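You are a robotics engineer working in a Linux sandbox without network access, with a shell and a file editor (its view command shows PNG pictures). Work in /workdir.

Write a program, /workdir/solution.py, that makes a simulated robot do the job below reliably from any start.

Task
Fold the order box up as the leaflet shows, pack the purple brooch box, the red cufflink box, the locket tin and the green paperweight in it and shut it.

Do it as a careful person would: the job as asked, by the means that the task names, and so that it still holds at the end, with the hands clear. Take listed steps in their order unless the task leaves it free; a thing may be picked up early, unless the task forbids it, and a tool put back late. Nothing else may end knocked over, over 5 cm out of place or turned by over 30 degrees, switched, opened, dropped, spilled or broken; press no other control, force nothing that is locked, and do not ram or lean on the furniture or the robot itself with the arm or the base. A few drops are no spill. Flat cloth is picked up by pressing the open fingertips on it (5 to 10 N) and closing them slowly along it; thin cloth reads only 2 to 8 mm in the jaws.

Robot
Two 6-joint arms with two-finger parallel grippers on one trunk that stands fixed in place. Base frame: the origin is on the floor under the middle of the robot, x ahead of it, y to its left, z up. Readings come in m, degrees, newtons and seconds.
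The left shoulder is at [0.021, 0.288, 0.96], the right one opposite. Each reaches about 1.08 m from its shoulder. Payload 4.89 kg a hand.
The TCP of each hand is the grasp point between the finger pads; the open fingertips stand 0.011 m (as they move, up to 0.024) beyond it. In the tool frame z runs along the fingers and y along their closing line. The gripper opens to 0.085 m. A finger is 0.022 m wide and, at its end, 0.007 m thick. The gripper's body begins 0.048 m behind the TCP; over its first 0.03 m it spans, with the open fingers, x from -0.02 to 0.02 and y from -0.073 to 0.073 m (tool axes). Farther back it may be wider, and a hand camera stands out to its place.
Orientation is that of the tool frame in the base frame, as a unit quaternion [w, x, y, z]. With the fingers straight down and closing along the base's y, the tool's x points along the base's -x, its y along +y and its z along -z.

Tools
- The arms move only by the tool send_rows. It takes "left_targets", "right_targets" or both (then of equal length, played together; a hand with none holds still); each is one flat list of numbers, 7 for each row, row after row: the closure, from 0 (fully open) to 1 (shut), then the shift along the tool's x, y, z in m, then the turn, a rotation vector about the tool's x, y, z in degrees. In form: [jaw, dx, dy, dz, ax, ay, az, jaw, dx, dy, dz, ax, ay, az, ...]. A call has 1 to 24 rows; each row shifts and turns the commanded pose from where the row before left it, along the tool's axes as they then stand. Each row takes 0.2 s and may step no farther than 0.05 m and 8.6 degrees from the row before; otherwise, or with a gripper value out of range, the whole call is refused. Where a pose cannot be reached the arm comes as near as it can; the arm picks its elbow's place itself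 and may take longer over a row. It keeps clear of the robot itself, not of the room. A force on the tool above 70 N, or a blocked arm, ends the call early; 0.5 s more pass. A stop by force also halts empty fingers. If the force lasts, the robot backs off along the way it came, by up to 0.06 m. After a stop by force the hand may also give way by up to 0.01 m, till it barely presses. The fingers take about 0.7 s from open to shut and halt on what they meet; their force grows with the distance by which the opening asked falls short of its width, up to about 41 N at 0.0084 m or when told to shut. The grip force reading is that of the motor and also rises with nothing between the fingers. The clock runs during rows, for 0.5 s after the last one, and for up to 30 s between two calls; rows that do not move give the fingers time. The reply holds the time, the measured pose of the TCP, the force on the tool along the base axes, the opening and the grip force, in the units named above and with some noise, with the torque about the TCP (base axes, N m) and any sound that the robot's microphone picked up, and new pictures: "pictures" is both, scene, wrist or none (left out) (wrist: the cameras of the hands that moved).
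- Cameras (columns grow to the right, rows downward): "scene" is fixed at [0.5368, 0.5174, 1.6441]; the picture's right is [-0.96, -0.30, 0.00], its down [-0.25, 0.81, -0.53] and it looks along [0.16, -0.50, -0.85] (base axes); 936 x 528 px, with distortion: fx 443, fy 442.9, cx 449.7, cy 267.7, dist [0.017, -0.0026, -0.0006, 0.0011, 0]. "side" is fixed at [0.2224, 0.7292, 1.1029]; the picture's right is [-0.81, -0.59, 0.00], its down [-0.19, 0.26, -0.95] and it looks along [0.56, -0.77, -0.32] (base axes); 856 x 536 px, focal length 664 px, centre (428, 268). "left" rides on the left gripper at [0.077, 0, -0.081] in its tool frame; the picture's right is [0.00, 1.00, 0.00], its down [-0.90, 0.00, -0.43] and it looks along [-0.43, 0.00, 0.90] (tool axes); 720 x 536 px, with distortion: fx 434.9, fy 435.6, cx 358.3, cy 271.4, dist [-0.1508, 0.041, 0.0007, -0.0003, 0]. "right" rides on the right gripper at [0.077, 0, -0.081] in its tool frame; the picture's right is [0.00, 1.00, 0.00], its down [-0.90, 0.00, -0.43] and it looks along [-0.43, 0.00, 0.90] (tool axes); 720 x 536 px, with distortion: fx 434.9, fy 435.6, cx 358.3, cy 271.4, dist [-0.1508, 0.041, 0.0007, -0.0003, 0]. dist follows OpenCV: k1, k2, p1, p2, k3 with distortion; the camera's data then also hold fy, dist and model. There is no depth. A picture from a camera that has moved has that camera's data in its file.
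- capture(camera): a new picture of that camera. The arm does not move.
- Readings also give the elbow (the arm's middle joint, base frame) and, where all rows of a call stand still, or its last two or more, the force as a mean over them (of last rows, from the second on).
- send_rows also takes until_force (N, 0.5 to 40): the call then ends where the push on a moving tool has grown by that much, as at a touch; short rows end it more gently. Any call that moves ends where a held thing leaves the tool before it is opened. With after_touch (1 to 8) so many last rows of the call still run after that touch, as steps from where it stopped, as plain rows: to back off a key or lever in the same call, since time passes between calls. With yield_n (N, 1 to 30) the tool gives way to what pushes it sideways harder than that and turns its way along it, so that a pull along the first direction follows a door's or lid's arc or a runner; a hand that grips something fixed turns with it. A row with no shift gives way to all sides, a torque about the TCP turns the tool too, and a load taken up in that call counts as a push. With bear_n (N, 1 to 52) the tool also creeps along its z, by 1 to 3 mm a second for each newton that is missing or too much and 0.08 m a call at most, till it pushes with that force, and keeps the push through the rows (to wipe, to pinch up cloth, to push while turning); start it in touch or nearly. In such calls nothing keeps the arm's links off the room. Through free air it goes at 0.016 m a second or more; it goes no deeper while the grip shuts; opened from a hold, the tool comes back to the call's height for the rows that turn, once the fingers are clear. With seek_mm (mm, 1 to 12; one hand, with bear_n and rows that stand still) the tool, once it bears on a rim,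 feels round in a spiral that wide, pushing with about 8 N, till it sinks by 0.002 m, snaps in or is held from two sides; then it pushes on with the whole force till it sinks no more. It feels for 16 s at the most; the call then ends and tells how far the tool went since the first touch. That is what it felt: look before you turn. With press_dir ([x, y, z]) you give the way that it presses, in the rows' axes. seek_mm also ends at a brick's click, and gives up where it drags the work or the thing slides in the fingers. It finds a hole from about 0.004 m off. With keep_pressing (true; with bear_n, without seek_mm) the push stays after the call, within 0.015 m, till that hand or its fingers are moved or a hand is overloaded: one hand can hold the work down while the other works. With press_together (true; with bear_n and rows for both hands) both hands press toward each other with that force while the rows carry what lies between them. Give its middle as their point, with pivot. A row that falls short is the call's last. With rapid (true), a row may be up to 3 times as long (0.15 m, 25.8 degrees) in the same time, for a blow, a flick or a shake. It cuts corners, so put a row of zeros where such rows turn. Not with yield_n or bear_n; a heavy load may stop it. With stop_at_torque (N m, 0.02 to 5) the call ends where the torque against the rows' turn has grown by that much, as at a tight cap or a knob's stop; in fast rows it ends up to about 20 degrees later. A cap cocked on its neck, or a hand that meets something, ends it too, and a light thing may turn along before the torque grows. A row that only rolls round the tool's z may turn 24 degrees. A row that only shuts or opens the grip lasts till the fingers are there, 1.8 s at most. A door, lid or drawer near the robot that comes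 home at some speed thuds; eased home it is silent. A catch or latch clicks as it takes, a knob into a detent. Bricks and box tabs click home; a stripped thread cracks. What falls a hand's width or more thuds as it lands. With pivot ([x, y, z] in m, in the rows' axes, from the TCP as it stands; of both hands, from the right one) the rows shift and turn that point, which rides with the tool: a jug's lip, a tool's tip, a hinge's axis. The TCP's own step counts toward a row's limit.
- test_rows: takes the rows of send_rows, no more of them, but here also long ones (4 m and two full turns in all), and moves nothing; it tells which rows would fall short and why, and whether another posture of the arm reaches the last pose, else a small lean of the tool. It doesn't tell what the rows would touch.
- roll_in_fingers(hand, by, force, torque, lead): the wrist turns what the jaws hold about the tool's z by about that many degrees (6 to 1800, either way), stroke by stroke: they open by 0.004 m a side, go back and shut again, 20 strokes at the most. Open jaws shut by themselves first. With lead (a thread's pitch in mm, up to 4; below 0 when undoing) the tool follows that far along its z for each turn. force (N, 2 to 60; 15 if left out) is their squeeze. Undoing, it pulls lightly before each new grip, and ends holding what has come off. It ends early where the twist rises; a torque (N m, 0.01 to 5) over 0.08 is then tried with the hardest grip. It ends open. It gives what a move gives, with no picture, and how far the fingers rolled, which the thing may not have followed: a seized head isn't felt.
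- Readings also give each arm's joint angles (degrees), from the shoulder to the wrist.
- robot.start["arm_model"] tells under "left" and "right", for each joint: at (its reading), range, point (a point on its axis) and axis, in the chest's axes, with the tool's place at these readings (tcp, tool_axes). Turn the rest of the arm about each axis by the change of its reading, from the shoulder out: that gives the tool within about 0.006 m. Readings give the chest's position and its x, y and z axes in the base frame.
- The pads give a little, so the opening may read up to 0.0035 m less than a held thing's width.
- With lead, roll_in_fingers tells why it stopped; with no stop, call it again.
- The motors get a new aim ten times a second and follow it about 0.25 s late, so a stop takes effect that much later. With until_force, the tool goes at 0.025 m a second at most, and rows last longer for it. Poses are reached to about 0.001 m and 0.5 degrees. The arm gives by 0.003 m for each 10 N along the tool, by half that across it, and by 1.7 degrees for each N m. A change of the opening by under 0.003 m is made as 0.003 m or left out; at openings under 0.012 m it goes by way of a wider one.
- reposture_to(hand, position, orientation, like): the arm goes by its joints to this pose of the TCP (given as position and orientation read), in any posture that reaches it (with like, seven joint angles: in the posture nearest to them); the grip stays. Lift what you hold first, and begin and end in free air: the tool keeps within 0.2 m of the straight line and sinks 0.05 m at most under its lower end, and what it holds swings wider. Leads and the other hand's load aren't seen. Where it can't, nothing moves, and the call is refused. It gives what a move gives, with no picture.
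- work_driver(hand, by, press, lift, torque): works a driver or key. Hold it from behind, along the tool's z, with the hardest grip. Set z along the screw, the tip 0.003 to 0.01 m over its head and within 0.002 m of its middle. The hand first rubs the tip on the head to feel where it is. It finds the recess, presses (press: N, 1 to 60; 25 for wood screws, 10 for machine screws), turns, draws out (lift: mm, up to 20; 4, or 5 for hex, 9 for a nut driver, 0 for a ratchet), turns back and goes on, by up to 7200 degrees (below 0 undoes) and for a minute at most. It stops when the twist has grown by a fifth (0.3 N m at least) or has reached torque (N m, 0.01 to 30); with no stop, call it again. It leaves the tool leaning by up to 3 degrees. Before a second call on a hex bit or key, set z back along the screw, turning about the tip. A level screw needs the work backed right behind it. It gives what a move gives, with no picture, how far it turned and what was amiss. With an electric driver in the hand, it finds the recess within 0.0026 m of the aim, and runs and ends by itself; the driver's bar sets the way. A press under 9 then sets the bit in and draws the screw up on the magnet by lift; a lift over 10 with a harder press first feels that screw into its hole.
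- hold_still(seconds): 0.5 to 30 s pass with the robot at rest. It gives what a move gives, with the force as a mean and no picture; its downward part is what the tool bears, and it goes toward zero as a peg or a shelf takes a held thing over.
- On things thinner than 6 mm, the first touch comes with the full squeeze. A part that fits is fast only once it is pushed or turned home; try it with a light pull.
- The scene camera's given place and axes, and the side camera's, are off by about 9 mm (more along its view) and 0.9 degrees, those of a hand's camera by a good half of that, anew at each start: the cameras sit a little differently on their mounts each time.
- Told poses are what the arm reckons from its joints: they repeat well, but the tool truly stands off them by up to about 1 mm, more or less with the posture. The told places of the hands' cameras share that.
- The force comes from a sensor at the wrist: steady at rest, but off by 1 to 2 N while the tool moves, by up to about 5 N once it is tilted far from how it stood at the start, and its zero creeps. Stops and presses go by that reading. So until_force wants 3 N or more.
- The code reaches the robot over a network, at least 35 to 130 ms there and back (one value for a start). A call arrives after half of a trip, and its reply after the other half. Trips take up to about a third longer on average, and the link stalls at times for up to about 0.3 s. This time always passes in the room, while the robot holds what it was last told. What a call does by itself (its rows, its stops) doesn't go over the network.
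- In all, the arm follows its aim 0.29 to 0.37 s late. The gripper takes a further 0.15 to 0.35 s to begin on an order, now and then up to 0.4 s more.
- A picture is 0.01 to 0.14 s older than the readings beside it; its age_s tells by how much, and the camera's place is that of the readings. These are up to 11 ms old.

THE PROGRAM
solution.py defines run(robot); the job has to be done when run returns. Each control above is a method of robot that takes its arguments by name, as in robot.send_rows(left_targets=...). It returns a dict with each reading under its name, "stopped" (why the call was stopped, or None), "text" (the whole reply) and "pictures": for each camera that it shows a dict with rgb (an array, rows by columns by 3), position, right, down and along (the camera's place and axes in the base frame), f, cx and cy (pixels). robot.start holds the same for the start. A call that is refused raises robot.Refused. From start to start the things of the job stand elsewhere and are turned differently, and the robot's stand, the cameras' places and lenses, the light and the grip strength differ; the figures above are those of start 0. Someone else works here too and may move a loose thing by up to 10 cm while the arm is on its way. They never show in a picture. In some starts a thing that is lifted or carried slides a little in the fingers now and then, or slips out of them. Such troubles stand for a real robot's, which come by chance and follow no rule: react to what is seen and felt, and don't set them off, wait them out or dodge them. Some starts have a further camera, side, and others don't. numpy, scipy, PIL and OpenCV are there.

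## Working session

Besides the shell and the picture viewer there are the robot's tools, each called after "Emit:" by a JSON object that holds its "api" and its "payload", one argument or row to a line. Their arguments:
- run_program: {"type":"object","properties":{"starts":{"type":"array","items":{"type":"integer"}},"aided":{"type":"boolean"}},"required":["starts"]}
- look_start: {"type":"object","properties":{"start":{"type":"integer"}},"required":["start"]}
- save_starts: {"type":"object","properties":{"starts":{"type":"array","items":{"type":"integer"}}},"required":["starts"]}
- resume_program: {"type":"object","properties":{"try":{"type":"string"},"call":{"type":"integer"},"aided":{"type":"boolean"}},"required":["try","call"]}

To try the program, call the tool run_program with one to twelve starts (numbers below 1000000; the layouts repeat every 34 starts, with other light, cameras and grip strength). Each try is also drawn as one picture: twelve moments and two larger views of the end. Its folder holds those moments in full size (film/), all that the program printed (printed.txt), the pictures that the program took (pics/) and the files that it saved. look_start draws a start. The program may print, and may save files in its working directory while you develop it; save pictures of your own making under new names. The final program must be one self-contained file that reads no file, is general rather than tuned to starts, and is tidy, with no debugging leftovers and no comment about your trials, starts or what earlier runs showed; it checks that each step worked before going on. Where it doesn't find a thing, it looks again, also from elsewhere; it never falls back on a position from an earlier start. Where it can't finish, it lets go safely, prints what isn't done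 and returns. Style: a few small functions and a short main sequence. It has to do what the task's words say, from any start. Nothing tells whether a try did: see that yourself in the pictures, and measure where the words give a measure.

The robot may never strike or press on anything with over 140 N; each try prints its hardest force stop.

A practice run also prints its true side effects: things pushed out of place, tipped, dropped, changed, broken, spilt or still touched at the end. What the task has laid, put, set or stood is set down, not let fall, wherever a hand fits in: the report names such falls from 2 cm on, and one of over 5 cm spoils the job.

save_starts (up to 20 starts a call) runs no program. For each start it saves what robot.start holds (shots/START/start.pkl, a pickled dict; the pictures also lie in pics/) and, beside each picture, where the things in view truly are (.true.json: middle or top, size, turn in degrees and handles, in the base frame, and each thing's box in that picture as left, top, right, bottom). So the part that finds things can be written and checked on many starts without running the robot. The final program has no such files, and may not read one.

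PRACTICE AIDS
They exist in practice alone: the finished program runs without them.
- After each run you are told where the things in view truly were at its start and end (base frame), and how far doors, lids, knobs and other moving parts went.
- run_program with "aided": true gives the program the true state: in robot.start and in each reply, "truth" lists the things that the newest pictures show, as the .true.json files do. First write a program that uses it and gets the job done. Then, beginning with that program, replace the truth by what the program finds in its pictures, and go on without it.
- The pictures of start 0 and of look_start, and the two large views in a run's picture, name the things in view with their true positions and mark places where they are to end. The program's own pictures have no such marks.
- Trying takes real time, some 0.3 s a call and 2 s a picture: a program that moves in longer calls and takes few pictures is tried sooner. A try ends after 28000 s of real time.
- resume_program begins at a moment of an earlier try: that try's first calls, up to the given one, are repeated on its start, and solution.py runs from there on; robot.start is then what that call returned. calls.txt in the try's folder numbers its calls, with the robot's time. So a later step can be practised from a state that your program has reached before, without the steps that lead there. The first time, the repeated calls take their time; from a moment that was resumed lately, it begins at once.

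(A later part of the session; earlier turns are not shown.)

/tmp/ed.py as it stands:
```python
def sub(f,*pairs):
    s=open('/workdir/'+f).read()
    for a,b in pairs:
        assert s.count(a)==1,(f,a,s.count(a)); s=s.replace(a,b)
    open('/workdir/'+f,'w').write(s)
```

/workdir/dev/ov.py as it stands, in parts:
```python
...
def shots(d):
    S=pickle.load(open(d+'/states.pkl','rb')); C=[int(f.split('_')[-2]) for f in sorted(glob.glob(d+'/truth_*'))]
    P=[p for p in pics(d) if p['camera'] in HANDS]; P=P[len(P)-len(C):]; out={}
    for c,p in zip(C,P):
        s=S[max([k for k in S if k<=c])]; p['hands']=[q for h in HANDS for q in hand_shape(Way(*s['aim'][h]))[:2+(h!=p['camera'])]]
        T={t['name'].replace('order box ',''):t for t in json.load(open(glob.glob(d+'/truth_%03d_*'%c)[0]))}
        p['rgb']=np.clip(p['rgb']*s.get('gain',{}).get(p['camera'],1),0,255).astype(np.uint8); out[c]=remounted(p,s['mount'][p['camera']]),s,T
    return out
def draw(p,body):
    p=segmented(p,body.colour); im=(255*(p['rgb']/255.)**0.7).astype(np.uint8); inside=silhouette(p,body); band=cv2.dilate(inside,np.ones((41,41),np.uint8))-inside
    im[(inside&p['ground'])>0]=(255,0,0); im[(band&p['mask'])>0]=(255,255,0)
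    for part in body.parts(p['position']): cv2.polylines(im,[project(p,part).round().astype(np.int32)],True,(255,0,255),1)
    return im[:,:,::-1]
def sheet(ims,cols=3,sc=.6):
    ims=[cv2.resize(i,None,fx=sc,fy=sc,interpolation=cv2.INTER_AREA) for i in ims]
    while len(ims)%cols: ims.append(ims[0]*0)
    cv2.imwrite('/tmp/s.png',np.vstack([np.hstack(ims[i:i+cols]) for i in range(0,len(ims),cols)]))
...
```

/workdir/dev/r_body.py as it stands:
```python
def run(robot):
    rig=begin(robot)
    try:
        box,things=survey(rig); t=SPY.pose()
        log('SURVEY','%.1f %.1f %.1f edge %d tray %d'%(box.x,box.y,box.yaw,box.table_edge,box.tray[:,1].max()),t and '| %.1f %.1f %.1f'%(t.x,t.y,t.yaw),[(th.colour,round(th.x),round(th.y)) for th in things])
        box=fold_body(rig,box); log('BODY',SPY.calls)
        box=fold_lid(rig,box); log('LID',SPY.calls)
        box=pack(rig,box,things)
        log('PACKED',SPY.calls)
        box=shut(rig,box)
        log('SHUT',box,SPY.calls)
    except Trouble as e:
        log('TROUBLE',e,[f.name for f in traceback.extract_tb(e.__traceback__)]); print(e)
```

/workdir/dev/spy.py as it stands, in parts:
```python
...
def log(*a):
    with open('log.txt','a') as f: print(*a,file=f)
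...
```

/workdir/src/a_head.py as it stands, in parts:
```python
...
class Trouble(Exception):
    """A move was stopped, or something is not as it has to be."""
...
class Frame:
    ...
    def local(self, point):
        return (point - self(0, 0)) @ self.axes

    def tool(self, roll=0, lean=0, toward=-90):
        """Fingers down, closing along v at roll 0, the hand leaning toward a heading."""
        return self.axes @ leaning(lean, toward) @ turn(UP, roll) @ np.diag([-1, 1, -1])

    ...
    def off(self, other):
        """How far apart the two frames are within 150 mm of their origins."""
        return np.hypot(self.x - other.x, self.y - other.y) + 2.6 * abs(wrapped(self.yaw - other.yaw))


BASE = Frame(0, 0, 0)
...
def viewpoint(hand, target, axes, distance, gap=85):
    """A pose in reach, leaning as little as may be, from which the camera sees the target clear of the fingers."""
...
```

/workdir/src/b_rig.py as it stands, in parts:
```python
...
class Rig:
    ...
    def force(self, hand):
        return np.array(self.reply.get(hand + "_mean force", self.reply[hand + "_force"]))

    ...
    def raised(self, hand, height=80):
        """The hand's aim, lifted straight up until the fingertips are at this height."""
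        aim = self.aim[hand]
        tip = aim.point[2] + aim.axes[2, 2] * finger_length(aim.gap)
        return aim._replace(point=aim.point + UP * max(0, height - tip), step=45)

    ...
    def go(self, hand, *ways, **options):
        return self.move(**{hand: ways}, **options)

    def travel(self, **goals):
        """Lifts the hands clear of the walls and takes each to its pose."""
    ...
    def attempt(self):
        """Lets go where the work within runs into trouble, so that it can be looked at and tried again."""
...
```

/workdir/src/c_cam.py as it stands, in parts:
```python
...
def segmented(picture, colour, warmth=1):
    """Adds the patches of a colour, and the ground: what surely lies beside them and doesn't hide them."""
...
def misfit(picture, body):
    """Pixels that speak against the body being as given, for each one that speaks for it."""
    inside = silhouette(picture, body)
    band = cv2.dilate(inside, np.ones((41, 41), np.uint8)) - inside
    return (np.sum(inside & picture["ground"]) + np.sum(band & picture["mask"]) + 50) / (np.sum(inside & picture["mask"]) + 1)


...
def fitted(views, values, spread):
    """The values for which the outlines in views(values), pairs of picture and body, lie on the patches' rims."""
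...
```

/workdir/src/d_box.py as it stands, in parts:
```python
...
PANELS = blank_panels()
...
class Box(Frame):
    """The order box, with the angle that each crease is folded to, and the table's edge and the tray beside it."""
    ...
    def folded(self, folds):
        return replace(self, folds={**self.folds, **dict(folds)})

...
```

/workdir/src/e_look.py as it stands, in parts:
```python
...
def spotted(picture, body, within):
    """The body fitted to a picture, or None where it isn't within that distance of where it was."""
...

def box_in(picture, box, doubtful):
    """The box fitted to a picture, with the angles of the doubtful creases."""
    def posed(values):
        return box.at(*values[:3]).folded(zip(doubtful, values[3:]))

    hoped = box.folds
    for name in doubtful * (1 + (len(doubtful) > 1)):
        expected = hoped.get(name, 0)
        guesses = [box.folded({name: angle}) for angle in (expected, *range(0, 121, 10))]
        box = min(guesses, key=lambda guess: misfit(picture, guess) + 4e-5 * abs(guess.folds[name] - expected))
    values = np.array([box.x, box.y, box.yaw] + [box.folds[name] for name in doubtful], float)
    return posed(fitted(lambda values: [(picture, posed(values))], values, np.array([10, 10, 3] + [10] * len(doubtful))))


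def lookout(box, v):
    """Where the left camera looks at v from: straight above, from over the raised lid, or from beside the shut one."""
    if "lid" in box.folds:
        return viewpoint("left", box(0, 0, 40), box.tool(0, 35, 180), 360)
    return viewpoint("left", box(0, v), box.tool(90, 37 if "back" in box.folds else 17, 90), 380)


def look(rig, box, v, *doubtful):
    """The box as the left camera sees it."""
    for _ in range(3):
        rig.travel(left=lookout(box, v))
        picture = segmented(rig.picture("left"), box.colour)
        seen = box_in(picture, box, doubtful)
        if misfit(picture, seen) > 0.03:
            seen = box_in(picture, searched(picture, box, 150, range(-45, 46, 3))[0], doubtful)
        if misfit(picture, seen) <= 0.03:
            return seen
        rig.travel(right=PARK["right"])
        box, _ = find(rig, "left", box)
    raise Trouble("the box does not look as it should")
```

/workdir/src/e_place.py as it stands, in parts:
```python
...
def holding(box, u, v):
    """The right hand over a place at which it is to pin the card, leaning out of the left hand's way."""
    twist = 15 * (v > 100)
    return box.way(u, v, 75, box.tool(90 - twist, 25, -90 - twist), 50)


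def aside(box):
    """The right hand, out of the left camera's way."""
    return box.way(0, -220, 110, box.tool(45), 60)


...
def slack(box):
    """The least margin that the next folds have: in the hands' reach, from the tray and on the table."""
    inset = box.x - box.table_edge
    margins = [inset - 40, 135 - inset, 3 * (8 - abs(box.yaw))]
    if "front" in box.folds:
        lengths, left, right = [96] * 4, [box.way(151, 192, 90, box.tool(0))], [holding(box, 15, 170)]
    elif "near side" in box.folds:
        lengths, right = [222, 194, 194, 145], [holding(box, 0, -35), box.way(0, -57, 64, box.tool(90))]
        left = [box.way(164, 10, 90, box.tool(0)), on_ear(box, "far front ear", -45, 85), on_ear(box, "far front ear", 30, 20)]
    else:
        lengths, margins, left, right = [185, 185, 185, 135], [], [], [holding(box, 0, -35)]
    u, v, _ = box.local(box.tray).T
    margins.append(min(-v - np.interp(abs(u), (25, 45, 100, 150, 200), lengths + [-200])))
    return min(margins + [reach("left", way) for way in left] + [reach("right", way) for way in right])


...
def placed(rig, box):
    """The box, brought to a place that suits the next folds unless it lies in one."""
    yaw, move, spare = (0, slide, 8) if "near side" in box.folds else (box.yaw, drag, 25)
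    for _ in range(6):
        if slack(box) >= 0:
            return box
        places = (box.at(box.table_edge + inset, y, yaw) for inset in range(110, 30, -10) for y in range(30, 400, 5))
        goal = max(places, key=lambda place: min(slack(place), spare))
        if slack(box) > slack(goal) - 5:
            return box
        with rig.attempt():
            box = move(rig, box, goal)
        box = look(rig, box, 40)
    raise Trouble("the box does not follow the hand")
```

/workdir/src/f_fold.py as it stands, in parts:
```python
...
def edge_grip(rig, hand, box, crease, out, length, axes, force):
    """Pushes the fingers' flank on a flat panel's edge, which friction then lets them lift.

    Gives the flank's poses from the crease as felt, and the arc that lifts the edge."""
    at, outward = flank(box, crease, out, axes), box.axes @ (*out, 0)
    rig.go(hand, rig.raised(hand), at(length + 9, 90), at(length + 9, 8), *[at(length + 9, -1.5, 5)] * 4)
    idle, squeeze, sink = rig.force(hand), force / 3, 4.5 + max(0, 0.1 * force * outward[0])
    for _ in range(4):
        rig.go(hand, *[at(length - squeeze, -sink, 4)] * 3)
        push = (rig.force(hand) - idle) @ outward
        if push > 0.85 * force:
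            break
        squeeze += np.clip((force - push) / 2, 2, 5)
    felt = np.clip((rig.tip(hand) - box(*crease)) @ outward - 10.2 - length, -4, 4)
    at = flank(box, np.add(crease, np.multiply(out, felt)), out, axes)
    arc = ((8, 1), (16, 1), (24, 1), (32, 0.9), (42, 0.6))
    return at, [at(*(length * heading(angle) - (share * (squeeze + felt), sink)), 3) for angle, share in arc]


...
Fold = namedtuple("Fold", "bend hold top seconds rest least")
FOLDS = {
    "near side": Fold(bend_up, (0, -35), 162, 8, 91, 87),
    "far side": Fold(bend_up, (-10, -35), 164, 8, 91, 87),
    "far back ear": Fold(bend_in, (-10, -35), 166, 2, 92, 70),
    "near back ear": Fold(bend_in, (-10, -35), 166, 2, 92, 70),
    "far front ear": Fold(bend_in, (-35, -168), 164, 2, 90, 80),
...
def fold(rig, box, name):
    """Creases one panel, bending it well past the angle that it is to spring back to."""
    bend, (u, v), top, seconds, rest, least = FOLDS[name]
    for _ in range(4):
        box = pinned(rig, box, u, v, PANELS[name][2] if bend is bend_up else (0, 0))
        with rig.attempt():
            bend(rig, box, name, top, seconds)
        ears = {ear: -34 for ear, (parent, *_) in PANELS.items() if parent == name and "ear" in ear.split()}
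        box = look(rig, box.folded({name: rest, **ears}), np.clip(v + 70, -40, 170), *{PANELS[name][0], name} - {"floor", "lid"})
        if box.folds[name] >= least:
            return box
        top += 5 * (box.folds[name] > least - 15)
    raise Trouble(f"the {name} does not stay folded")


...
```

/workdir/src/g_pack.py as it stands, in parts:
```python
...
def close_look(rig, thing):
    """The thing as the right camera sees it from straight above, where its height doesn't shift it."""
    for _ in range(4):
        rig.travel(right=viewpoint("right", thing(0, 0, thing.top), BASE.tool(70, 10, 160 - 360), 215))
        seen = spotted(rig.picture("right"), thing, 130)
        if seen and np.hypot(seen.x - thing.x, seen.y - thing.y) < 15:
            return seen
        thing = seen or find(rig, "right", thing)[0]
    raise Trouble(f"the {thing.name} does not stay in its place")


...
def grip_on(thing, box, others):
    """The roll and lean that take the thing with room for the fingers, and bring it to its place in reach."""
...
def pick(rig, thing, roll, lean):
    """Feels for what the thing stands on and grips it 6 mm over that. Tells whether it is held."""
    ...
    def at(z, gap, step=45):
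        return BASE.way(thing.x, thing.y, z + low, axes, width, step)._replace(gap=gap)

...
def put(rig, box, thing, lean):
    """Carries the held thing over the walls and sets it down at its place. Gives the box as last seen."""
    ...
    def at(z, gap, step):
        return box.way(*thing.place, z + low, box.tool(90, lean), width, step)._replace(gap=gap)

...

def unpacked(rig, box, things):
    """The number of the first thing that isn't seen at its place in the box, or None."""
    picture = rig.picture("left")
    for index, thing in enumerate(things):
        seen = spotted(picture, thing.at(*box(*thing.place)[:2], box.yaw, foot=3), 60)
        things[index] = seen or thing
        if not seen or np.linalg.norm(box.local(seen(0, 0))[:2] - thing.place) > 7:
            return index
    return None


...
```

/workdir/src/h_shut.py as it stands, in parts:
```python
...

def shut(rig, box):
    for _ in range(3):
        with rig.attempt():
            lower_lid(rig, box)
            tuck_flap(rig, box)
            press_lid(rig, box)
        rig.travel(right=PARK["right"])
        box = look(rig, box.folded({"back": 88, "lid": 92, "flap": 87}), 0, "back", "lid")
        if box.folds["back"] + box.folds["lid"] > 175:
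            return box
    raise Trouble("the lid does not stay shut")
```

```bash
cd /workdir; sed -i "s/re.search('edge/re.search(r'edge/" dev/sm; c(){ sed -E 's/ +/ /g; s/\[ /[/g; s/ \]/]/g'; }; c < runs/045_start102/log.txt | sed -n '/SURVEY/,$p' | head -22 | cut -c1-150; echo; c < runs/045_start104/log.txt | grep THING | sed -n '6,$p' | cut -c1-100 | head -40; c < runs/045_start128/log.txt | grep THING | tail -12 | cut -c1-100; cat > /tmp/t.py <<'E'
import sys; sys.path.insert(0,'/workdir/dev')
from ov import *
ims=[]
for d,c in (('045_start120',34),('045_start128',29),('045_start102',0)):
    Z=shots('/workdir/runs/'+d); K=sorted(Z); c=[k for k in K if k>=c][0] if c else [k for k in K if 'near side' in Z[k][1].get('box',{}).get('folds',{})][0]
    p,s,T=Z[c]; q=segmented(p,'teal'); im=p['rgb'].copy(); ims.append(im[:,:,::-1].copy()); im[q['ground']>0]=(255,0,0); im[q['mask']>0]=(0,0,255); ims.append(im[:,:,::-1])
sheet(ims[::2]+ims[1::2],3,.65)
E
python3 /tmp/t.py
```

```text
SURVEY 765.9 90.9 8.6 edge 633 tray -127 | 764.7 91.0 8.2 [('purple', 800, -194), ('red', 848, -314), ('silver', 885, -229), ('green', 765, -278)]
 41.5 #18 pinned l tip [0.1 82.8 269.9] err [0.1 -0.2 -0.6] a0.2 F [-1.1 -0.6 -0.4] g85.0 
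 41.5 #18 pinned r tip [0.6 -35.9 74.3] err [0.6 -0.8 -0.7] a0.2 F [-0.6 -1.7 0.4] g50.0 
 BOX #19 pinned 765.0 91.2 8.6 mv 0.9 mis 0.001 | err [0.4 -0.1] 0.3 
 44.2 #20 press r tip [-1.1 -35.8 5.7] err [5. -0.7 21.9] a1.2 F [-2.3 -0.1 40.9] g56.1 
 BOX #21 pinned 764.6 91.4 8.5 mv 0.6 mis 0.002 | err [0. 0.1] 0.3 
 49.8 #22 edge_grip l tip [-164.5 9.8 -0.6] err [-0.5 -0.3 -0.6] a0.1 F [-0.2 -0.4 0.2] g0.0 
 52.0 #23 edge_grip l tip [-153.1 10.1 -2.5] err [-6. -0. 0.5] a0.9 F [-19.4 2.7 8.] g0.0 
 53.3 #24 edge_grip l tip [-151.4 10. -2.6] err [-6.9 -0.2 0.4] a1.1 F [-22. 2.1 8.4] g0.0 
 54.3 #25 bend_up l tip [-150.1 10.8 -3.4] err [-82.6 0.6 -18.1] a1.3 F [-0.9 -0.3 0.1] g0.0 stopped in row 3 (right hand): the force on the tool pass
LETGO Trouble('stopped in row 3 (right hand): the force on the tool passed its limit at 70 N (the readings are from after the stop); the commanded pos
 57.0 #26 let_go l tip [-150.6 9.4 -2.5] err [-0.5 -1.3 1.2] a0.0 F [-0.7 -0.2 0.] g9.9 
 59.5 #27 let_go l tip [-151.1 10.5 131.3] err [-0.9 -0.3 1.3] a0.0 F [-0.4 -0.1 -0.2] g9.9 
 61.8 #28 let_go r tip [2. -37.9 8.2] err [-0.1 0.2 -0.2] a0.1 F [-0.3 -1.7 1.] g61.5 
 64.3 #29 let_go r tip [1.5 -37.2 127.3] err [-0.6 1. -2.7] a0.1 F [-0.6 -1.6 -0.6] g61.5 
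 67.4 #30 look l tip [-0.8 82.1 271.6] err [-0.8 -0.8 1.2] a0.2 F [-1.4 -0.7 0.2] g84.7 
 BOX #31 fold 769.7 91.1 7.6 mv 7.5 mis 0.010 ns=25.8 | err [-0.2 0.1] 0.3 
 71.1 #32 slide l tip [-94.9 20.5 74.9] err [-0.5 0.5 -0.1] a0.3 F [-0.1 -0.3 -0.2] g40.1 
 71.1 #32 slide r tip [-206.1 -395.8 197.8] err [-2.3 1.8 -2.2] a0.4 F [-0.2 0.2 0.4] g0.0 
 73.0 #33 slide l tip [-94.9 19.9 18.4] err [-0.3 -0.2 0.4] a0.3 F [-0.1 -0.3 -0.] g0.0 
 74.9 #34 slide l tip [-95.1 20.1 75.2] err [-0.6 0.1 0.2] a0.3 F [0.2 0.1 0.2] g36.0 
 77.3 #35 slide r tip [1. -220.4 109.6] err [1. -0.3 -0.6] a0.4 F [-1.2 0.2 0.5] g60.9 

 THING #195 unpacked purple None | true [911. -248. 22.] 162.0 0
 THING #197 close_look purple 910.1 -247.7 71.7 | true [911. -248. 22.] 162.0 0
 THING #209 unpacked purple 717.4 71.5 -1.6 | true [715. 76. 13.] 179.0 0
 THING #209 unpacked red None | true [861. -131. 22.] 152.0 0
 THING #211 close_look red 860.1 -130.2 151.9 | true [861. -131. 22.] 152.0 0
 THING #223 unpacked purple 717.4 71.7 -2.0 | true [715. 76. 13.] 179.0 0
 THING #223 unpacked red 714.7 13.0 93.5 | true [714. 17. 13.] -91.0 0
 THING #223 unpacked silver None | true [828. -215. 21.] 158.0 0
 THING #225 close_look silver 827.9 -214.3 3.9 | true [828. -215. 21.] 158.0 0
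 THING #237 unpacked purple 717.9 71.5 -0.7 | true [715. 76. 13.] 179.0 0
 THING #237 unpacked red 716.9 8.8 88.1 | true [714. 17. 13.] -91.0 0
 THING #239 close_look red 713.6 17.0 88.4 | true [714. 17. 13.] -91.0 0
 THING #251 unpacked purple 717.6 71.6 -1.3 | true [715. 76. 13.] 179.0 0
 THING #251 unpacked red 715.7 8.5 90.1 | true [713. 16. 13.] -90.0 0
 THING #253 close_look red 712.8 16.3 89.4 | true [713. 16. 13.] -90.0 0
 THING #265 unpacked purple 717.6 71.4 -1.3 | true [715. 76. 13.] 179.0 0
 THING #265 unpacked red 714.8 7.2 88.6 | true [713. 15. 13.] -91.0 0
 THING #267 close_look red 713.2 16.0 88.7 | true [713. 15. 13.] -91.0 0
 THING #279 unpacked purple 717.3 71.4 -1.4 | true [715. 76. 13.] 179.0 0
 THING #281 close_look purple 714.2 77.1 -0.8 | true [715. 76. 13.] 179.0 0
 THING #293 unpacked purple 717.1 71.7 -0.7 | true [715. 77. 13.] 180.0 0
 THING #295 close_look purple 714.1 78.0 -0.7 | true [715. 77. 13.] 180.0 0
 THING #307 unpacked purple 716.1 72.5 -0.6 | true [714. 77. 13.] 180.0 0
 THING #307 unpacked red 713.2 8.1 94.3 | true [712. 15. 13.] -91.0 0
 THING #309 close_look red 712.4 15.8 88.8 | true [712. 15. 13.] -91.0 0
 THING #321 unpacked purple 716.5 72.5 -0.7 | true [714. 77. 13.] 180.0 0
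 THING #321 unpacked red 715.3 8.2 89.4 | true [712. 15. 13.] -91.0 0
 THING #323 close_look red 712.2 15.5 88.7 | true [712. 15. 13.] -91.0 0
 THING #335 unpacked purple 716.6 72.6 -0.5 | true [714. 77. 13.] 180.0 0
 THING #335 unpacked red 713.5 10.9 94.9 | true [713. 16. 13.] -90.0 0
 THING #335 unpacked silver 782.3 12.3 2.2 | true [781. 15. 12.] -175.0 0
 THING #335 unpacked green None | true [945. -165. 22.] 158.0 0
 THING #337 close_look green 944.7 -163.8 0.4 | true [945. -165. 22.] 158.0 0
 THING #349 unpacked purple 715.4 72.1 -1.1 | true [713. 77. 13.] 180.0 0
 THING #349 unpacked red 713.4 9.2 94.2 | true [713. 16. 13.] -90.0 0
 THING #351 close_look red 712.5 16.9 89.0 | true [713. 16. 13.] -90.0 0
 THING #224 unpacked silver 730.5 84.3 1.6 | true [730. 87. 12.] -43.0 0
 THING #224 unpacked green None | true [746. -204. 22.] -59.0 0
 THING #226 close_look green 746.6 -201.9 -0.0 | true [746. -204. 22.] -59.0 0
 THING #238 unpacked purple 662.3 145.9 -1.1 | true [661. 150. 13.] 1.0 0
 THING #238 unpacked red 662.3 82.5 89.4 | true [662. 86. 13.] -90.0 0
 THING #238 unpacked silver 730.8 84.0 2.5 | true [730. 87. 12.] -43.0 0
 THING #238 unpacked green 727.8 144.0 1.2 | true [728. 148. 13.] -44.0 0
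 THING #240 close_look green 727.7 149.8 1.8 | true [728. 148. 13.] -44.0 0
 THING #247 unpacked purple 662.3 146.1 -1.0 | true [661. 150. 13.] 1.0 0
 THING #247 unpacked red 662.3 82.5 89.3 | true [662. 87. 13.] -90.0 0
 THING #247 unpacked silver 730.7 84.2 -1.9 | true [730. 88. 12.] -43.0 0
 THING #247 unpacked green 727.4 144.8 -0.9 | true [727. 148. 13.] -44.0 0
```

View /tmp/s.png

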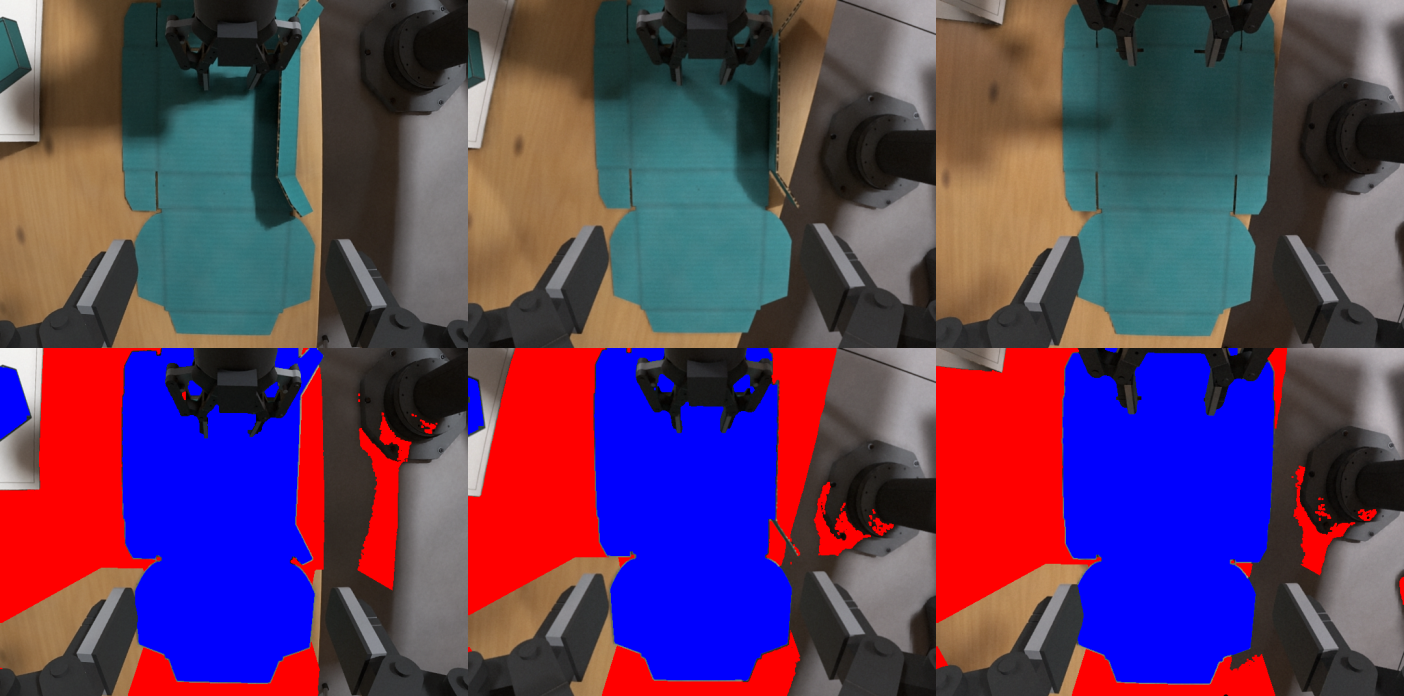

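```bash
cd /workdir; c(){ sed -E 's/ +/ /g; s/\[ /[/g; s/ \]/]/g'; }; c < runs/045_start120/log.txt | grep -E "#(2[5-9]|3[0-9]) " | cut -c1-140; echo; c < runs/043_start90/log.txt | grep -E "#(139|14[0-9]|15[4-9]) " | cut -c1-130
```

```text
 62.6 #25 press r tip [-1.8 -34.3 6.8] err [4.2 1.1 22.8] a1.6 F [1.7 1.3 35.] g56.8 
 BOX #26 pinned 754.0 265.9 -2.5 mv 0.2 mis 0.002 | err [0. 1.3] 0.2 
 68.2 #27 edge_grip l tip [-165. 9.8 0.3] err [-0.9 -0.1 0.3] a0.2 F [0.2 -0.2 0.6] g0.0 
 70.3 #28 edge_grip l tip [-153.4 10.3 -2.5] err [-6.2 0.3 0.5] a1.2 F [-18.5 1.8 6.2] g0.0 
 71.6 #29 edge_grip l tip [-152.1 10.4 -2.5] err [-7.8 0.5 0.5] a1.3 F [-20.6 2.8 6.] g0.0 
 73.5 #30 edge_grip l tip [-150.4 10.6 -2.6] err [-8.1 0.5 0.4] a1.4 F [-23.8 4. 6.6] g0.0 
 82.9 #32 bend_up l tip [-67.5 9.5 20.4] err [-1.4 -0.5 5.7] a0.2 F [-12.8 -0.9 19.5] g0.0 
 94.4 #34 bend_up l tip [-110. 9.7 91.] err [-0.2 -0.3 -0.5] a0.1 F [-0.2 -0.6 0.] g0.0 
 97.5 #35 look l tip [0.1 82.4 269.2] err [0.1 -0.7 -1.3] a0.4 F [-1.1 0.5 0.3] g85.0 
 BOX #36 fold 759.1 264.6 -3.3 mv 7.3 mis 0.001 ns=129.9 | err [-0.1 0.8] 0.4 nbe=-33.3 nfe=-33.3 ns=129.5
 103.7 #38 slide l tip [-94.5 19.7 74.9] err [-0. -0.2 -0.1] a0.4 F [0.1 -0.2 0.1] g39.6 
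 103.7 #38 slide r tip [-104.1 -600.1 198.8] err [0.1 1.5 -1.2] a0.2 F [0.3 -0.1 -0.9] g0.0 
 106.5 #39 slide l tip [-94.8 19.2 18.5] err [-0.3 -0.7 0.6] a0.3 F [0.1 -0.4 0.3] g2.7 

 387.0 #139 press r tip [13.7 165.2 6.2] err [4.8 0.4 22.7] a1.4 F [1.1 -2.7 34.8] g54.5 
 BOX #140 pinned 682.3 185.8 0.3 mv 0.9 mis 0.001 | err [0.1 -0.1] 0.2 fbe=90.6 fs=91.4 inn=93.4 nbe=92.7 ns=91.4
 391.9 #141 edge_grip l tip [-151.5 191.2 0.8] err [-0.5 -0.7 0.8] a0.2 F [0.3 0.2 0.2] g0.0 
 394.1 #142 edge_grip l tip [-141.2 191.7 -3.1] err [-5.7 -0.3 -0.1] a1.1 F [-15.7 0.9 0.7] g0.0 
 395.6 #143 edge_grip l tip [-140.1 192.1 -4.1] err [-6.8 0. -1.1] a1.3 F [-19. 2.8 0.4] g0.0 
 404.2 #145 bend_up l tip [-69.3 232.2 10.4] err [-0.4 0.3 0.8] a0.2 F [-0.1 0. 0.3] g0.0 
 416.4 #147 bend_up l tip [-107. 192.3 91.1] err [0.9 0.4 -0.4] a0.2 F [-0. -0.5 -0.2] g0.0 
 419.6 #148 look l tip [-0.1 219.1 271.] err [-0.1 1.2 0.5] a0.3 F [0.8 -1.3 -0.1] g85.0 
 BOX #149 fold 683.7 185.5 -0.1 mv 2.4 mis 0.001 nw=9.4 | err [0.4 0.2] 0.2 fbe=90.6 fs=91.4 inn=93.4 nbe=92.6 ns=91.4 nw=2.7
 BOX #154 pinned 682.0 184.9 0.2 mv 0.7 mis 0.002 | err [0.5 0.1] 0.1 fbe=90.6 fs=91.4 inn=93.4 nbe=92.6 ns=91.4 nw=2.7
 431.0 #155 edge_grip l tip [-151.7 191.9 0.9] err [-0.7 -0.1 0.9] a0.1 F [0.1 -0.5 -0.1] g0.0 
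 433.3 #156 edge_grip l tip [-141.9 192.2 -2.9] err [-6.3 0.2 0.1] a1.2 F [-16.3 1.2 1.5] g0.0 
 434.7 #157 edge_grip l tip [-140.8 192.2 -3.8] err [-7.3 0.1 -0.8] a1.3 F [-19. 2.5 1.1] g0.0 
 443.1 #159 bend_up l tip [-70.1 231.4 12.9] err [-0.6 -0.6 3.3] a0.3 F [-0.8 -2.3 4.2] g0.0 
```

```bash
cd /workdir; python3 - <<'E'
exec(open('/tmp/ed.py').read())
s=open('src/e_look.py').read(); a=s.index('def box_in'); b=s.index('def lookout')
s=s[:a]+'''def box_in(picture, box, doubtful):
    """The box fitted to a picture, with the angles of the doubtful creases."""
    def posed(values):
        return box.at(*values[:3]).folded(zip(doubtful, values[3:]))

    hoped = {name: box.folds.get(name, 0) for name in doubtful}
    for _ in range(2 if doubtful else 1):
        for name in doubtful:
            guesses = [box.folded({name: angle}) for angle in (hoped[name], *range(0, 141, 10))]
            box = min(guesses, key=lambda guess: misfit(picture, guess) + 4e-5 * abs(guess.folds[name] - hoped[name]))
        values = np.array([box.x, box.y, box.yaw] + [box.folds[name] for name in doubtful], float)
        box = posed(fitted(lambda values: [(picture, posed(values))], values, np.array([10, 10, 3] + [2.5] * len(doubtful))))
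    return box


'''+s[b:]
open('src/e_look.py','w').write(s)
sub('src/e_look.py',('''        if misfit(picture, seen) <= 0.03:
''','''        if misfit(picture, seen) > 0.03:
            seen = box_in(picture, box, list(box.folds))
        if misfit(picture, seen) <= 0.03:
'''))
sub('src/e_place.py',("135 - inset","115 - inset"),
('''        lengths, margins, left, right = [185, 185, 185, 135], [], [], [holding(box, 0, -35)]
''','''        lengths, left, right = [185, 185, 185, 135], [], [holding(box, 20, -35)]
        margins = [abs(box(-136, 10)[0] - box.table_edge) - 18]  # where the two edges meet, the fingers push the table
'''),
('''    yaw, move, spare = (0, slide, 8) if "near side" in box.folds else (box.yaw, drag, 25)
''','''    yaw, move, spare = (0, slide, 8) if "near side" in box.folds else (box.yaw, drag, 22)
'''),
('''        places = (box.at(box.table_edge + inset, y, yaw) for inset in range(110, 30, -10) for y in range(30, 400, 5))
        goal = max(places, key=lambda place: min(slack(place), spare))
''','''        places = (box.at(box.table_edge + inset, y, yaw) for inset in range(46, 200, 10) for y in range(30, 400, 5))
        goal = max(places, key=lambda place: min(slack(place), spare) - place.off(box) / 200)
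'''),
("        box = look(rig, box, 40)\n",'''        box = look(rig, box, 40, *{"near side"} & set(box.folds))\n'''))
sub('src/f_fold.py',('''    rig.go(hand, rig.raised(hand), at(length + 9, 90), at(length + 9, 8), *[at(length + 9, -1.5, 5)] * 4)
    idle, squeeze, sink = rig.force(hand), force / 3, 4.5 + max(0, 0.1 * force * outward[0])
''','''    squeeze, sink = force / 3, 4.5 + max(0, 0.1 * force * outward[0])
    rig.go(hand, rig.raised(hand), at(length + 9, 90), at(length + 9, 8), *[at(length + 9, -3.5, 5)] * 4)
    idle = rig.force(hand)
'''),
('''"near side": Fold(bend_up, (0, -35)''','''"near side": Fold(bend_up, (20, -35)'''),
('''"far side": Fold(bend_up, (-10, -35)''','''"far side": Fold(bend_up, (-16, -35)'''),
('''        box = look(rig, box.folded({name: rest, **ears}), np.clip(v + 70, -40, 170), *{PANELS[name][0], name} - {"floor", "lid"})
        if box.folds[name] >= least:
            return box
        top += 5 * (box.folds[name] > least - 15)
''','''        seen = look(rig, box.folded({name: rest, **ears}), np.clip(v + 70, -40, 170), *{PANELS[name][0], name} - {"floor", "lid"})
        if seen.folds[name] >= least:
            return seen
        top += 5 * (seen.folds[name] > least - 15)
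        box = box.at(seen.x, seen.y, seen.yaw) if bend is bend_up and seen.folds[name] < 55 else seen  # such looks like flat
'''))
s=open('src/g_pack.py').read(); a=s.index('def unpacked')
s=s[:a]+'''def in_place(box, thing):
    return np.linalg.norm(box.local(thing(0, 0))[:2] - thing.place) < 8


def unpacked(rig, box, things):
    """Looks into the box; gives the number of the first thing that isn't at its place there, or None."""
    rig.travel(right=viewpoint("right", box(0, 0, 23), BASE.tool(70, 10, 160), 250))
    picture = rig.picture("right")
    for index, thing in enumerate(things):
        seen = spotted(picture, thing.at(*box(*thing.place)[:2], box.yaw, foot=3), 60)
        things[index] = seen or thing
        if not (seen and in_place(box, seen)):
            return index
    return None


def pack(rig, box, things):
    """Puts the things in the box one after the other, and takes each again wherever it is seen to lie otherwise."""
    for _ in range(12):
        box = placed(rig, box)
        index = unpacked(rig, box, things)
        if index is None:
            return box
        with rig.attempt():
            thing = things[index] = close_look(rig, things[index])
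            roll, lean = grip_on(thing, box, things[:index] + things[index + 1:])
            if not in_place(box, thing) and pick(rig, thing, roll, lean):
                box = put(rig, box, thing, lean)
    raise Trouble(f"the {things[index].name} does not get into the box")


'''
s=s.replace("160 - 360","160")
open('src/g_pack.py','w').write(s)
sub('src/h_shut.py',('''def shut(rig, box):
''','''def shut(rig, box):
    rig.travel(right=aside(box))
    box = placed(rig, look(rig, box, 60, "back"))
'''))
E
python3 dev/mock.py > /tmp/mock.txt; cut -c1-250 /tmp/mock.txt| awk '{print $1,$2,$3, substr($0,index($0,"{"))}' | sort -k4 | uniq -c -f3; sed -E "s/\] \[.*//; s/[()',]//g" /tmp/mock.txt | awk '{$2="";$3=""; printf "%s | ", $0}'
cat > /tmp/t.py <<'E'
import sys; sys.path.insert(0,'/workdir/dev')
from ov import *
import time
N={'left side':'near side','right side':'far side','left front ear':'near front ear','right front ear':'far front ear','left back ear':'near back ear','right back ear':'far back ear','left lid wing':'near wing','right lid wing':'far wing','front wall':'front','back wall':'back','lid':'lid','lid flap':'flap'}
SH={'ns':'near side','fs':'far side','fbe':'far back ear','nbe':'near back ear','ffe':'far front ear','nfe':'near front ear','nw':'near wing','fw':'far wing','fla':'flap','fro':'front','bac':'back','lid':'lid'}
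for d in ['045_start128','045_start120','045_start104','043_start90']:
    Z=shots('/workdir/runs/'+d); out=[]; t0=time.process_time(); done=set()
    for l in open('/workdir/runs/'+d+'/log.txt'):
        w=l.split('|')[0].split()
        if w[:1]==['BOX'] and len(w)>10 and w[1] not in done:
            done.add(w[1]); c=int(w[1][1:]); p,s,T=Z[c]; dd=[SH[x.split('=')[0]] for x in w[10:]]; T={N.get(k,k):v for k,v in T.items()}
            b=Box(**s['box']); b=b.at(b.x+3,b.y-2,b.yaw+.7).folded({k:FOLDS[k].rest if k in FOLDS else {'front':90,'back':88 if 'lid' in dd else 41,'lid':92}[k] for k in dd})
            q=segmented(p,'teal'); g=box_in(q,b,dd); out+=['%s%+.0f'%(x.split('=')[0],g.folds[k]-T[k]['now']) for x,k in zip(w[10:],dd) if k in T]
    print(d,' '.join(out),'%.1fs'%((time.process_time()-t0)/len(done)))
E
python3 /tmp/t.py
```

```text
      2 2 t645 222 {'hands bend_in': (8, 8, 4), 'leaflet right pick': -3}
      1 11 t607 210 {'hands bend_in': (8, 8, 4), 'q6 left bend_in': 165}
      1 28 t607 210 {'hands bend_in': (8, 8, 4), 'q6 left bend_in': 167}
     25 0 t616 213 {'hands bend_in': (8, 8, 4)}
      1 25 t608 210 {'reach left bend_in': 813, 'hands bend_in': (8, 8, 4)}
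      4 13 t627 219 {'reach left bend_in': 814, 'hands bend_in': (8, 8, 4)}
0   [103 90 t21 22 73 120 t23 9 | 1   [113 155 t27 9 | 2   [73 180 t34 23 73 180 t50 23 83 180 t49 24 73 170 t99 9 | 3   [93 170 t34 29 103 175 t43 9 83 160 t99 9 | 4   [113 190 t23 9 | 5   [93 175 t25 31 93 175 t29 31 103 175 t35 9 83 160 t99 9 | 6   [113 235 t73 8 63 180 t99 8 | 7   [93 195 t68 25 103 195 t71 15 73 170 t99 9 | 8   [93 210 t33 24 113 210 t27 9 73 170 t94 9 | 9   [113 185 t37 9 | 10   [193 110 t21 27 113 120 t23 9 | 11   [103 90 t46 10 | 12   [203 215 t68 44 113 215 t63 9 93 195 t99 10 | 13   [103 165 t22 22 103 175 t36 9 83 160 t99 9 | 14   [113 225 t67 9 83 205 t99 9 | 15   [113 110 t33 9 | 16   [103 275 t57 22 103 275 t59 22 63 220 t99 10 | 17   [113 205 t88 9 73 170 t99 9 | 18   [93 315 t99 23 93 315 t99 23 63 285 t99 10 63 180 t99 8 | 19   [63 105 t42 10 | 20   [183 180 t69 23 113 180 t74 9 | 21   [113 235 t37 8 63 180 t73 8 | 22   [73 350 t58 25 73 350 t58 25 63 290 t18 6 53 190 t20 6 | 23   [113 205 t99 9 73 170 t99 9 | 24   [103 95 t68 22 73 120 t70 9 | 25   [93 155 t25 9 | 26   [183 105 t4 24 113 105 t10 9 | 27   [113 150 t41 9 | 28   [93 75 t44 11 | 29   [113 190 t51 9 | 30   [113 205 t17 9 73 170 t90 9 | 31   [83 195 t69 23 83 195 t71 23 93 200 t60 24 63 180 t99 8 | 32   [103 175 t27 9 83 160 t99 9 | 33   [113 260 t65 9 83 205 t99 9 | 045_start128 ns+1 fs-1 fs-0 fbe+2 nbe-0 ns+1 fs-1 ffe-1 nfe-1 ns+0 ns-0 fs-0 fro-2 nw+12 fw-0 fla-2 bac+0 lid-0 0.5s
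045_start120 ns+0 0.5s
045_start104 ns+0 fs-1 fs-1 fbe+0 ns+1 nbe+1 fs-1 ffe-2 ns+0 nfe+0 ns+0 fs+0 fro-3 nw+12 fw+0 fla-1 0.5s
043_start90 ns+0 fs-1 fbe+1 fs-1 nbe-1 ns+1 fs-1 ffe+1 ns+1 nfe-1 ns+0 fs-0 fro-2 nw+17 nw+0 fw-0 fla-1 bac-1 lid+1 0.5s
```

```bash
cd /workdir; python3 - <<'E'
exec(open('/tmp/ed.py').read())
sub('src/e_place.py',("range(46, 200, 10)","range(106, 30, -10)"),(" - place.off(box) / 200",""))
E
cat > /tmp/t6.py <<'E'
import sys; sys.path.insert(0,'/workdir/dev')
from ov import *
import data
d='045_start128'; Z=shots('/workdir/runs/'+d)
c=[int(l.split()[1][1:]) for l in open('/workdir/runs/'+d+'/log.txt') if l.split()[:1]==['BOX'] and 'nw=' in l.split('|')[0]][0]
p,s,T=Z[c]; q=segmented(p,'teal'); b=Box(**s['box'])
print([(a,round(misfit(q,b.folded({'near wing':a})),4)) for a in (80,90,96,100,110,120)])
f0=data.fitted
def f(v,x,sp):
    r=f0(v,x,sp); print(x.round(1),r.round(1)); return r
data.fitted=f
g=box_in(q,b.at(b.x+3,b.y-2,b.yaw+.7).folded({'near wing':96}),['near wing']); g=box_in(q,b.folded({'near wing':96}),['near wing'])
im=draw(p,g).copy(); i2=p['rgb'].copy(); i2[q['ground']>0]=(255,0,0); i2[q['mask']>0]=(0,0,255); sheet([im,i2[:,:,::-1]],2,.9)
E
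python3 /tmp/t6.py
```

```text
[(80, np.float64(0.0388)), (90, np.float64(0.0162)), (96, np.float64(0.0025)), (100, np.float64(0.0023)), (110, np.float64(0.0018)), (120, np.float64(0.0018))]
[698.5 110.4   1.   96. ] [695.4 112.3   0.3  98.3]
[695.4 112.3   0.3 110. ] [695.4 112.3   0.3 110. ]
[695.5 112.4   0.3 110. ] [695.4 112.3   0.3 110. ]
[695.4 112.3   0.3 100. ] [695.4 112.3   0.3  98.5]
```

View /tmp/s.png

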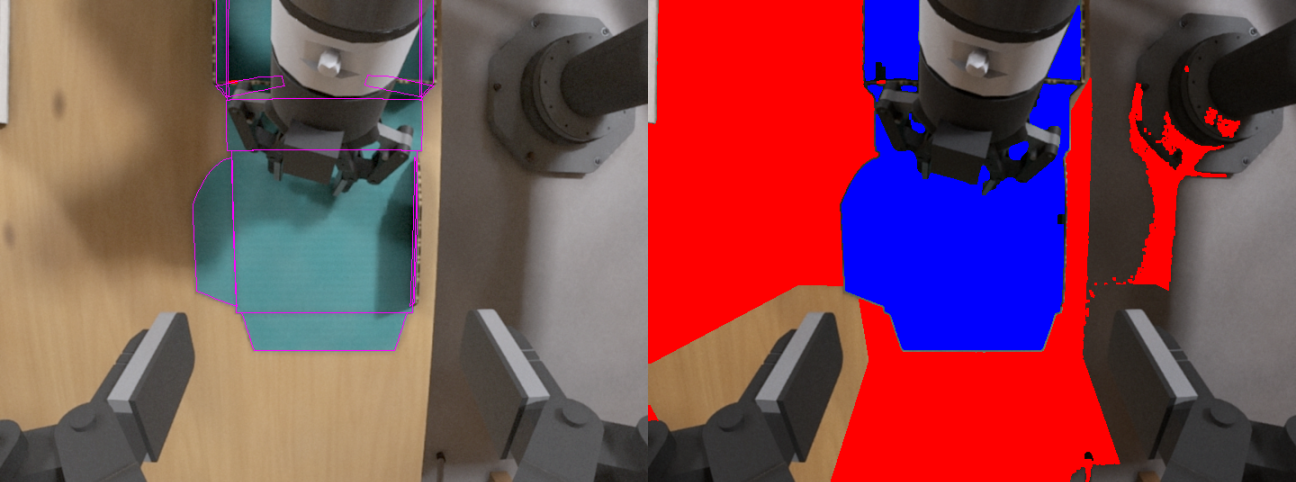

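```bash
cd /workdir; python3 - <<'E'
exec(open('/tmp/ed.py').read())
sub('src/e_look.py',('''            guesses = [box.folded({name: angle}) for angle in (hoped[name], *range(0, 141, 10))]
            box = min(guesses, key=lambda guess: misfit(picture, guess) + 4e-5 * abs(guess.folds[name] - hoped[name]))
''','''            doubts = {**{angle: 1e-3 + 3e-5 * abs(angle - hoped[name]) for angle in range(0, 141, 10)}, hoped[name]: 0}
            box = box.folded({name: min(doubts, key=lambda angle: misfit(picture, box.folded({name: angle})) + doubts[angle])})
'''))
E
python3 /tmp/t.py; python3 dev/mock.py > /tmp/mock.txt; cut -c1-250 /tmp/mock.txt| awk '{print $1,$2,$3, substr($0,index($0,"{"))}' | sort -k4 | uniq -c -f3; sed -E "s/\] \[.*//; s/[()',]//g" /tmp/mock.txt | awk '{$2="";$3=""; printf "%s | ", $0}'; dev/mk r_body.py
```

```text
045_start128 ns+1 fs-1 fs-0 fbe+2 nbe-0 ns+1 fs-1 ffe-1 nfe-1 ns+0 ns-0 fs-0 fro-2 nw+1 fw-0 fla-2 bac+0 lid-0 0.5s
045_start120 ns+0 0.4s
045_start104 ns+0 fs-1 fs-1 fbe+0 ns+1 nbe+1 fs-1 ffe-2 ns+0 nfe+0 ns+0 fs+0 fro-3 nw+13 fw+0 fla-1 0.5s
043_start90 ns+0 fs-1 fbe+1 fs-1 nbe-1 ns+1 fs-1 ffe+1 ns+1 nfe-1 ns+0 fs-0 fro-2 nw+17 nw+0 fw-0 fla-1 bac-1 lid+1 0.5s
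      2 2 t634 220 {'hands bend_in': (8, 8, 4), 'leaflet right pick': -3}
     32 0 t629 219 {'hands bend_in': (8, 8, 4)}
0   [103 75 t13 22 113 205 t17 9 113 30 t55 9 | 1   [113 130 t20 9 | 2   [73 95 t15 25 113 205 t19 9 113 40 t15 9 | 3   [93 140 t17 24 113 205 t22 9 113 60 t29 9 | 4   [113 155 t7 8 | 5   [93 145 t16 26 93 145 t14 26 113 205 t17 9 113 40 t14 9 | 6   [113 205 t50 9 113 50 t15 9 | 7   [93 115 t14 22 113 205 t23 9 113 30 t22 9 | 8   [93 175 t16 24 113 205 t21 9 113 90 t14 9 | 9   [113 165 t28 9 | 10   [103 105 t20 22 113 120 t21 9 | 11   [113 105 t46 9 | 12   [93 140 t16 24 93 140 t15 24 | 13   [103 145 t22 22 113 205 t23 9 113 65 t38 9 | 14   [113 190 t39 9 | 15   [113 105 t33 9 | 16   [103 235 t19 22 103 235 t19 22 113 250 t23 9 113 130 t21 9 | 17   [113 205 t88 9 113 30 t99 9 | 18   [93 190 t23 27 113 90 t17 9 | 19   [113 205 t42 9 113 30 t99 9 | 20   [93 95 t17 25 113 120 t20 9 | 21   [113 230 t34 9 113 105 t17 9 | 22   [73 295 t23 22 73 295 t23 22 63 290 t7 6 53 185 t16 6 | 23   [113 205 t99 9 113 30 t99 9 | 24   [103 30 t23 22 113 205 t36 9 113 30 t97 9 | 25   [113 205 t25 9 113 30 t61 9 | 26   [93 75 t4 25 113 105 t15 9 | 27   [113 135 t30 9 | 28   [113 105 t44 9 | 29   [113 170 t37 9 | 30   [113 205 t17 9 113 80 t19 9 | 31   [83 125 t15 23 113 205 t30 9 113 90 t39 9 | 32   [113 205 t27 9 113 30 t15 9 | 33   [113 165 t9 9 | 
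```

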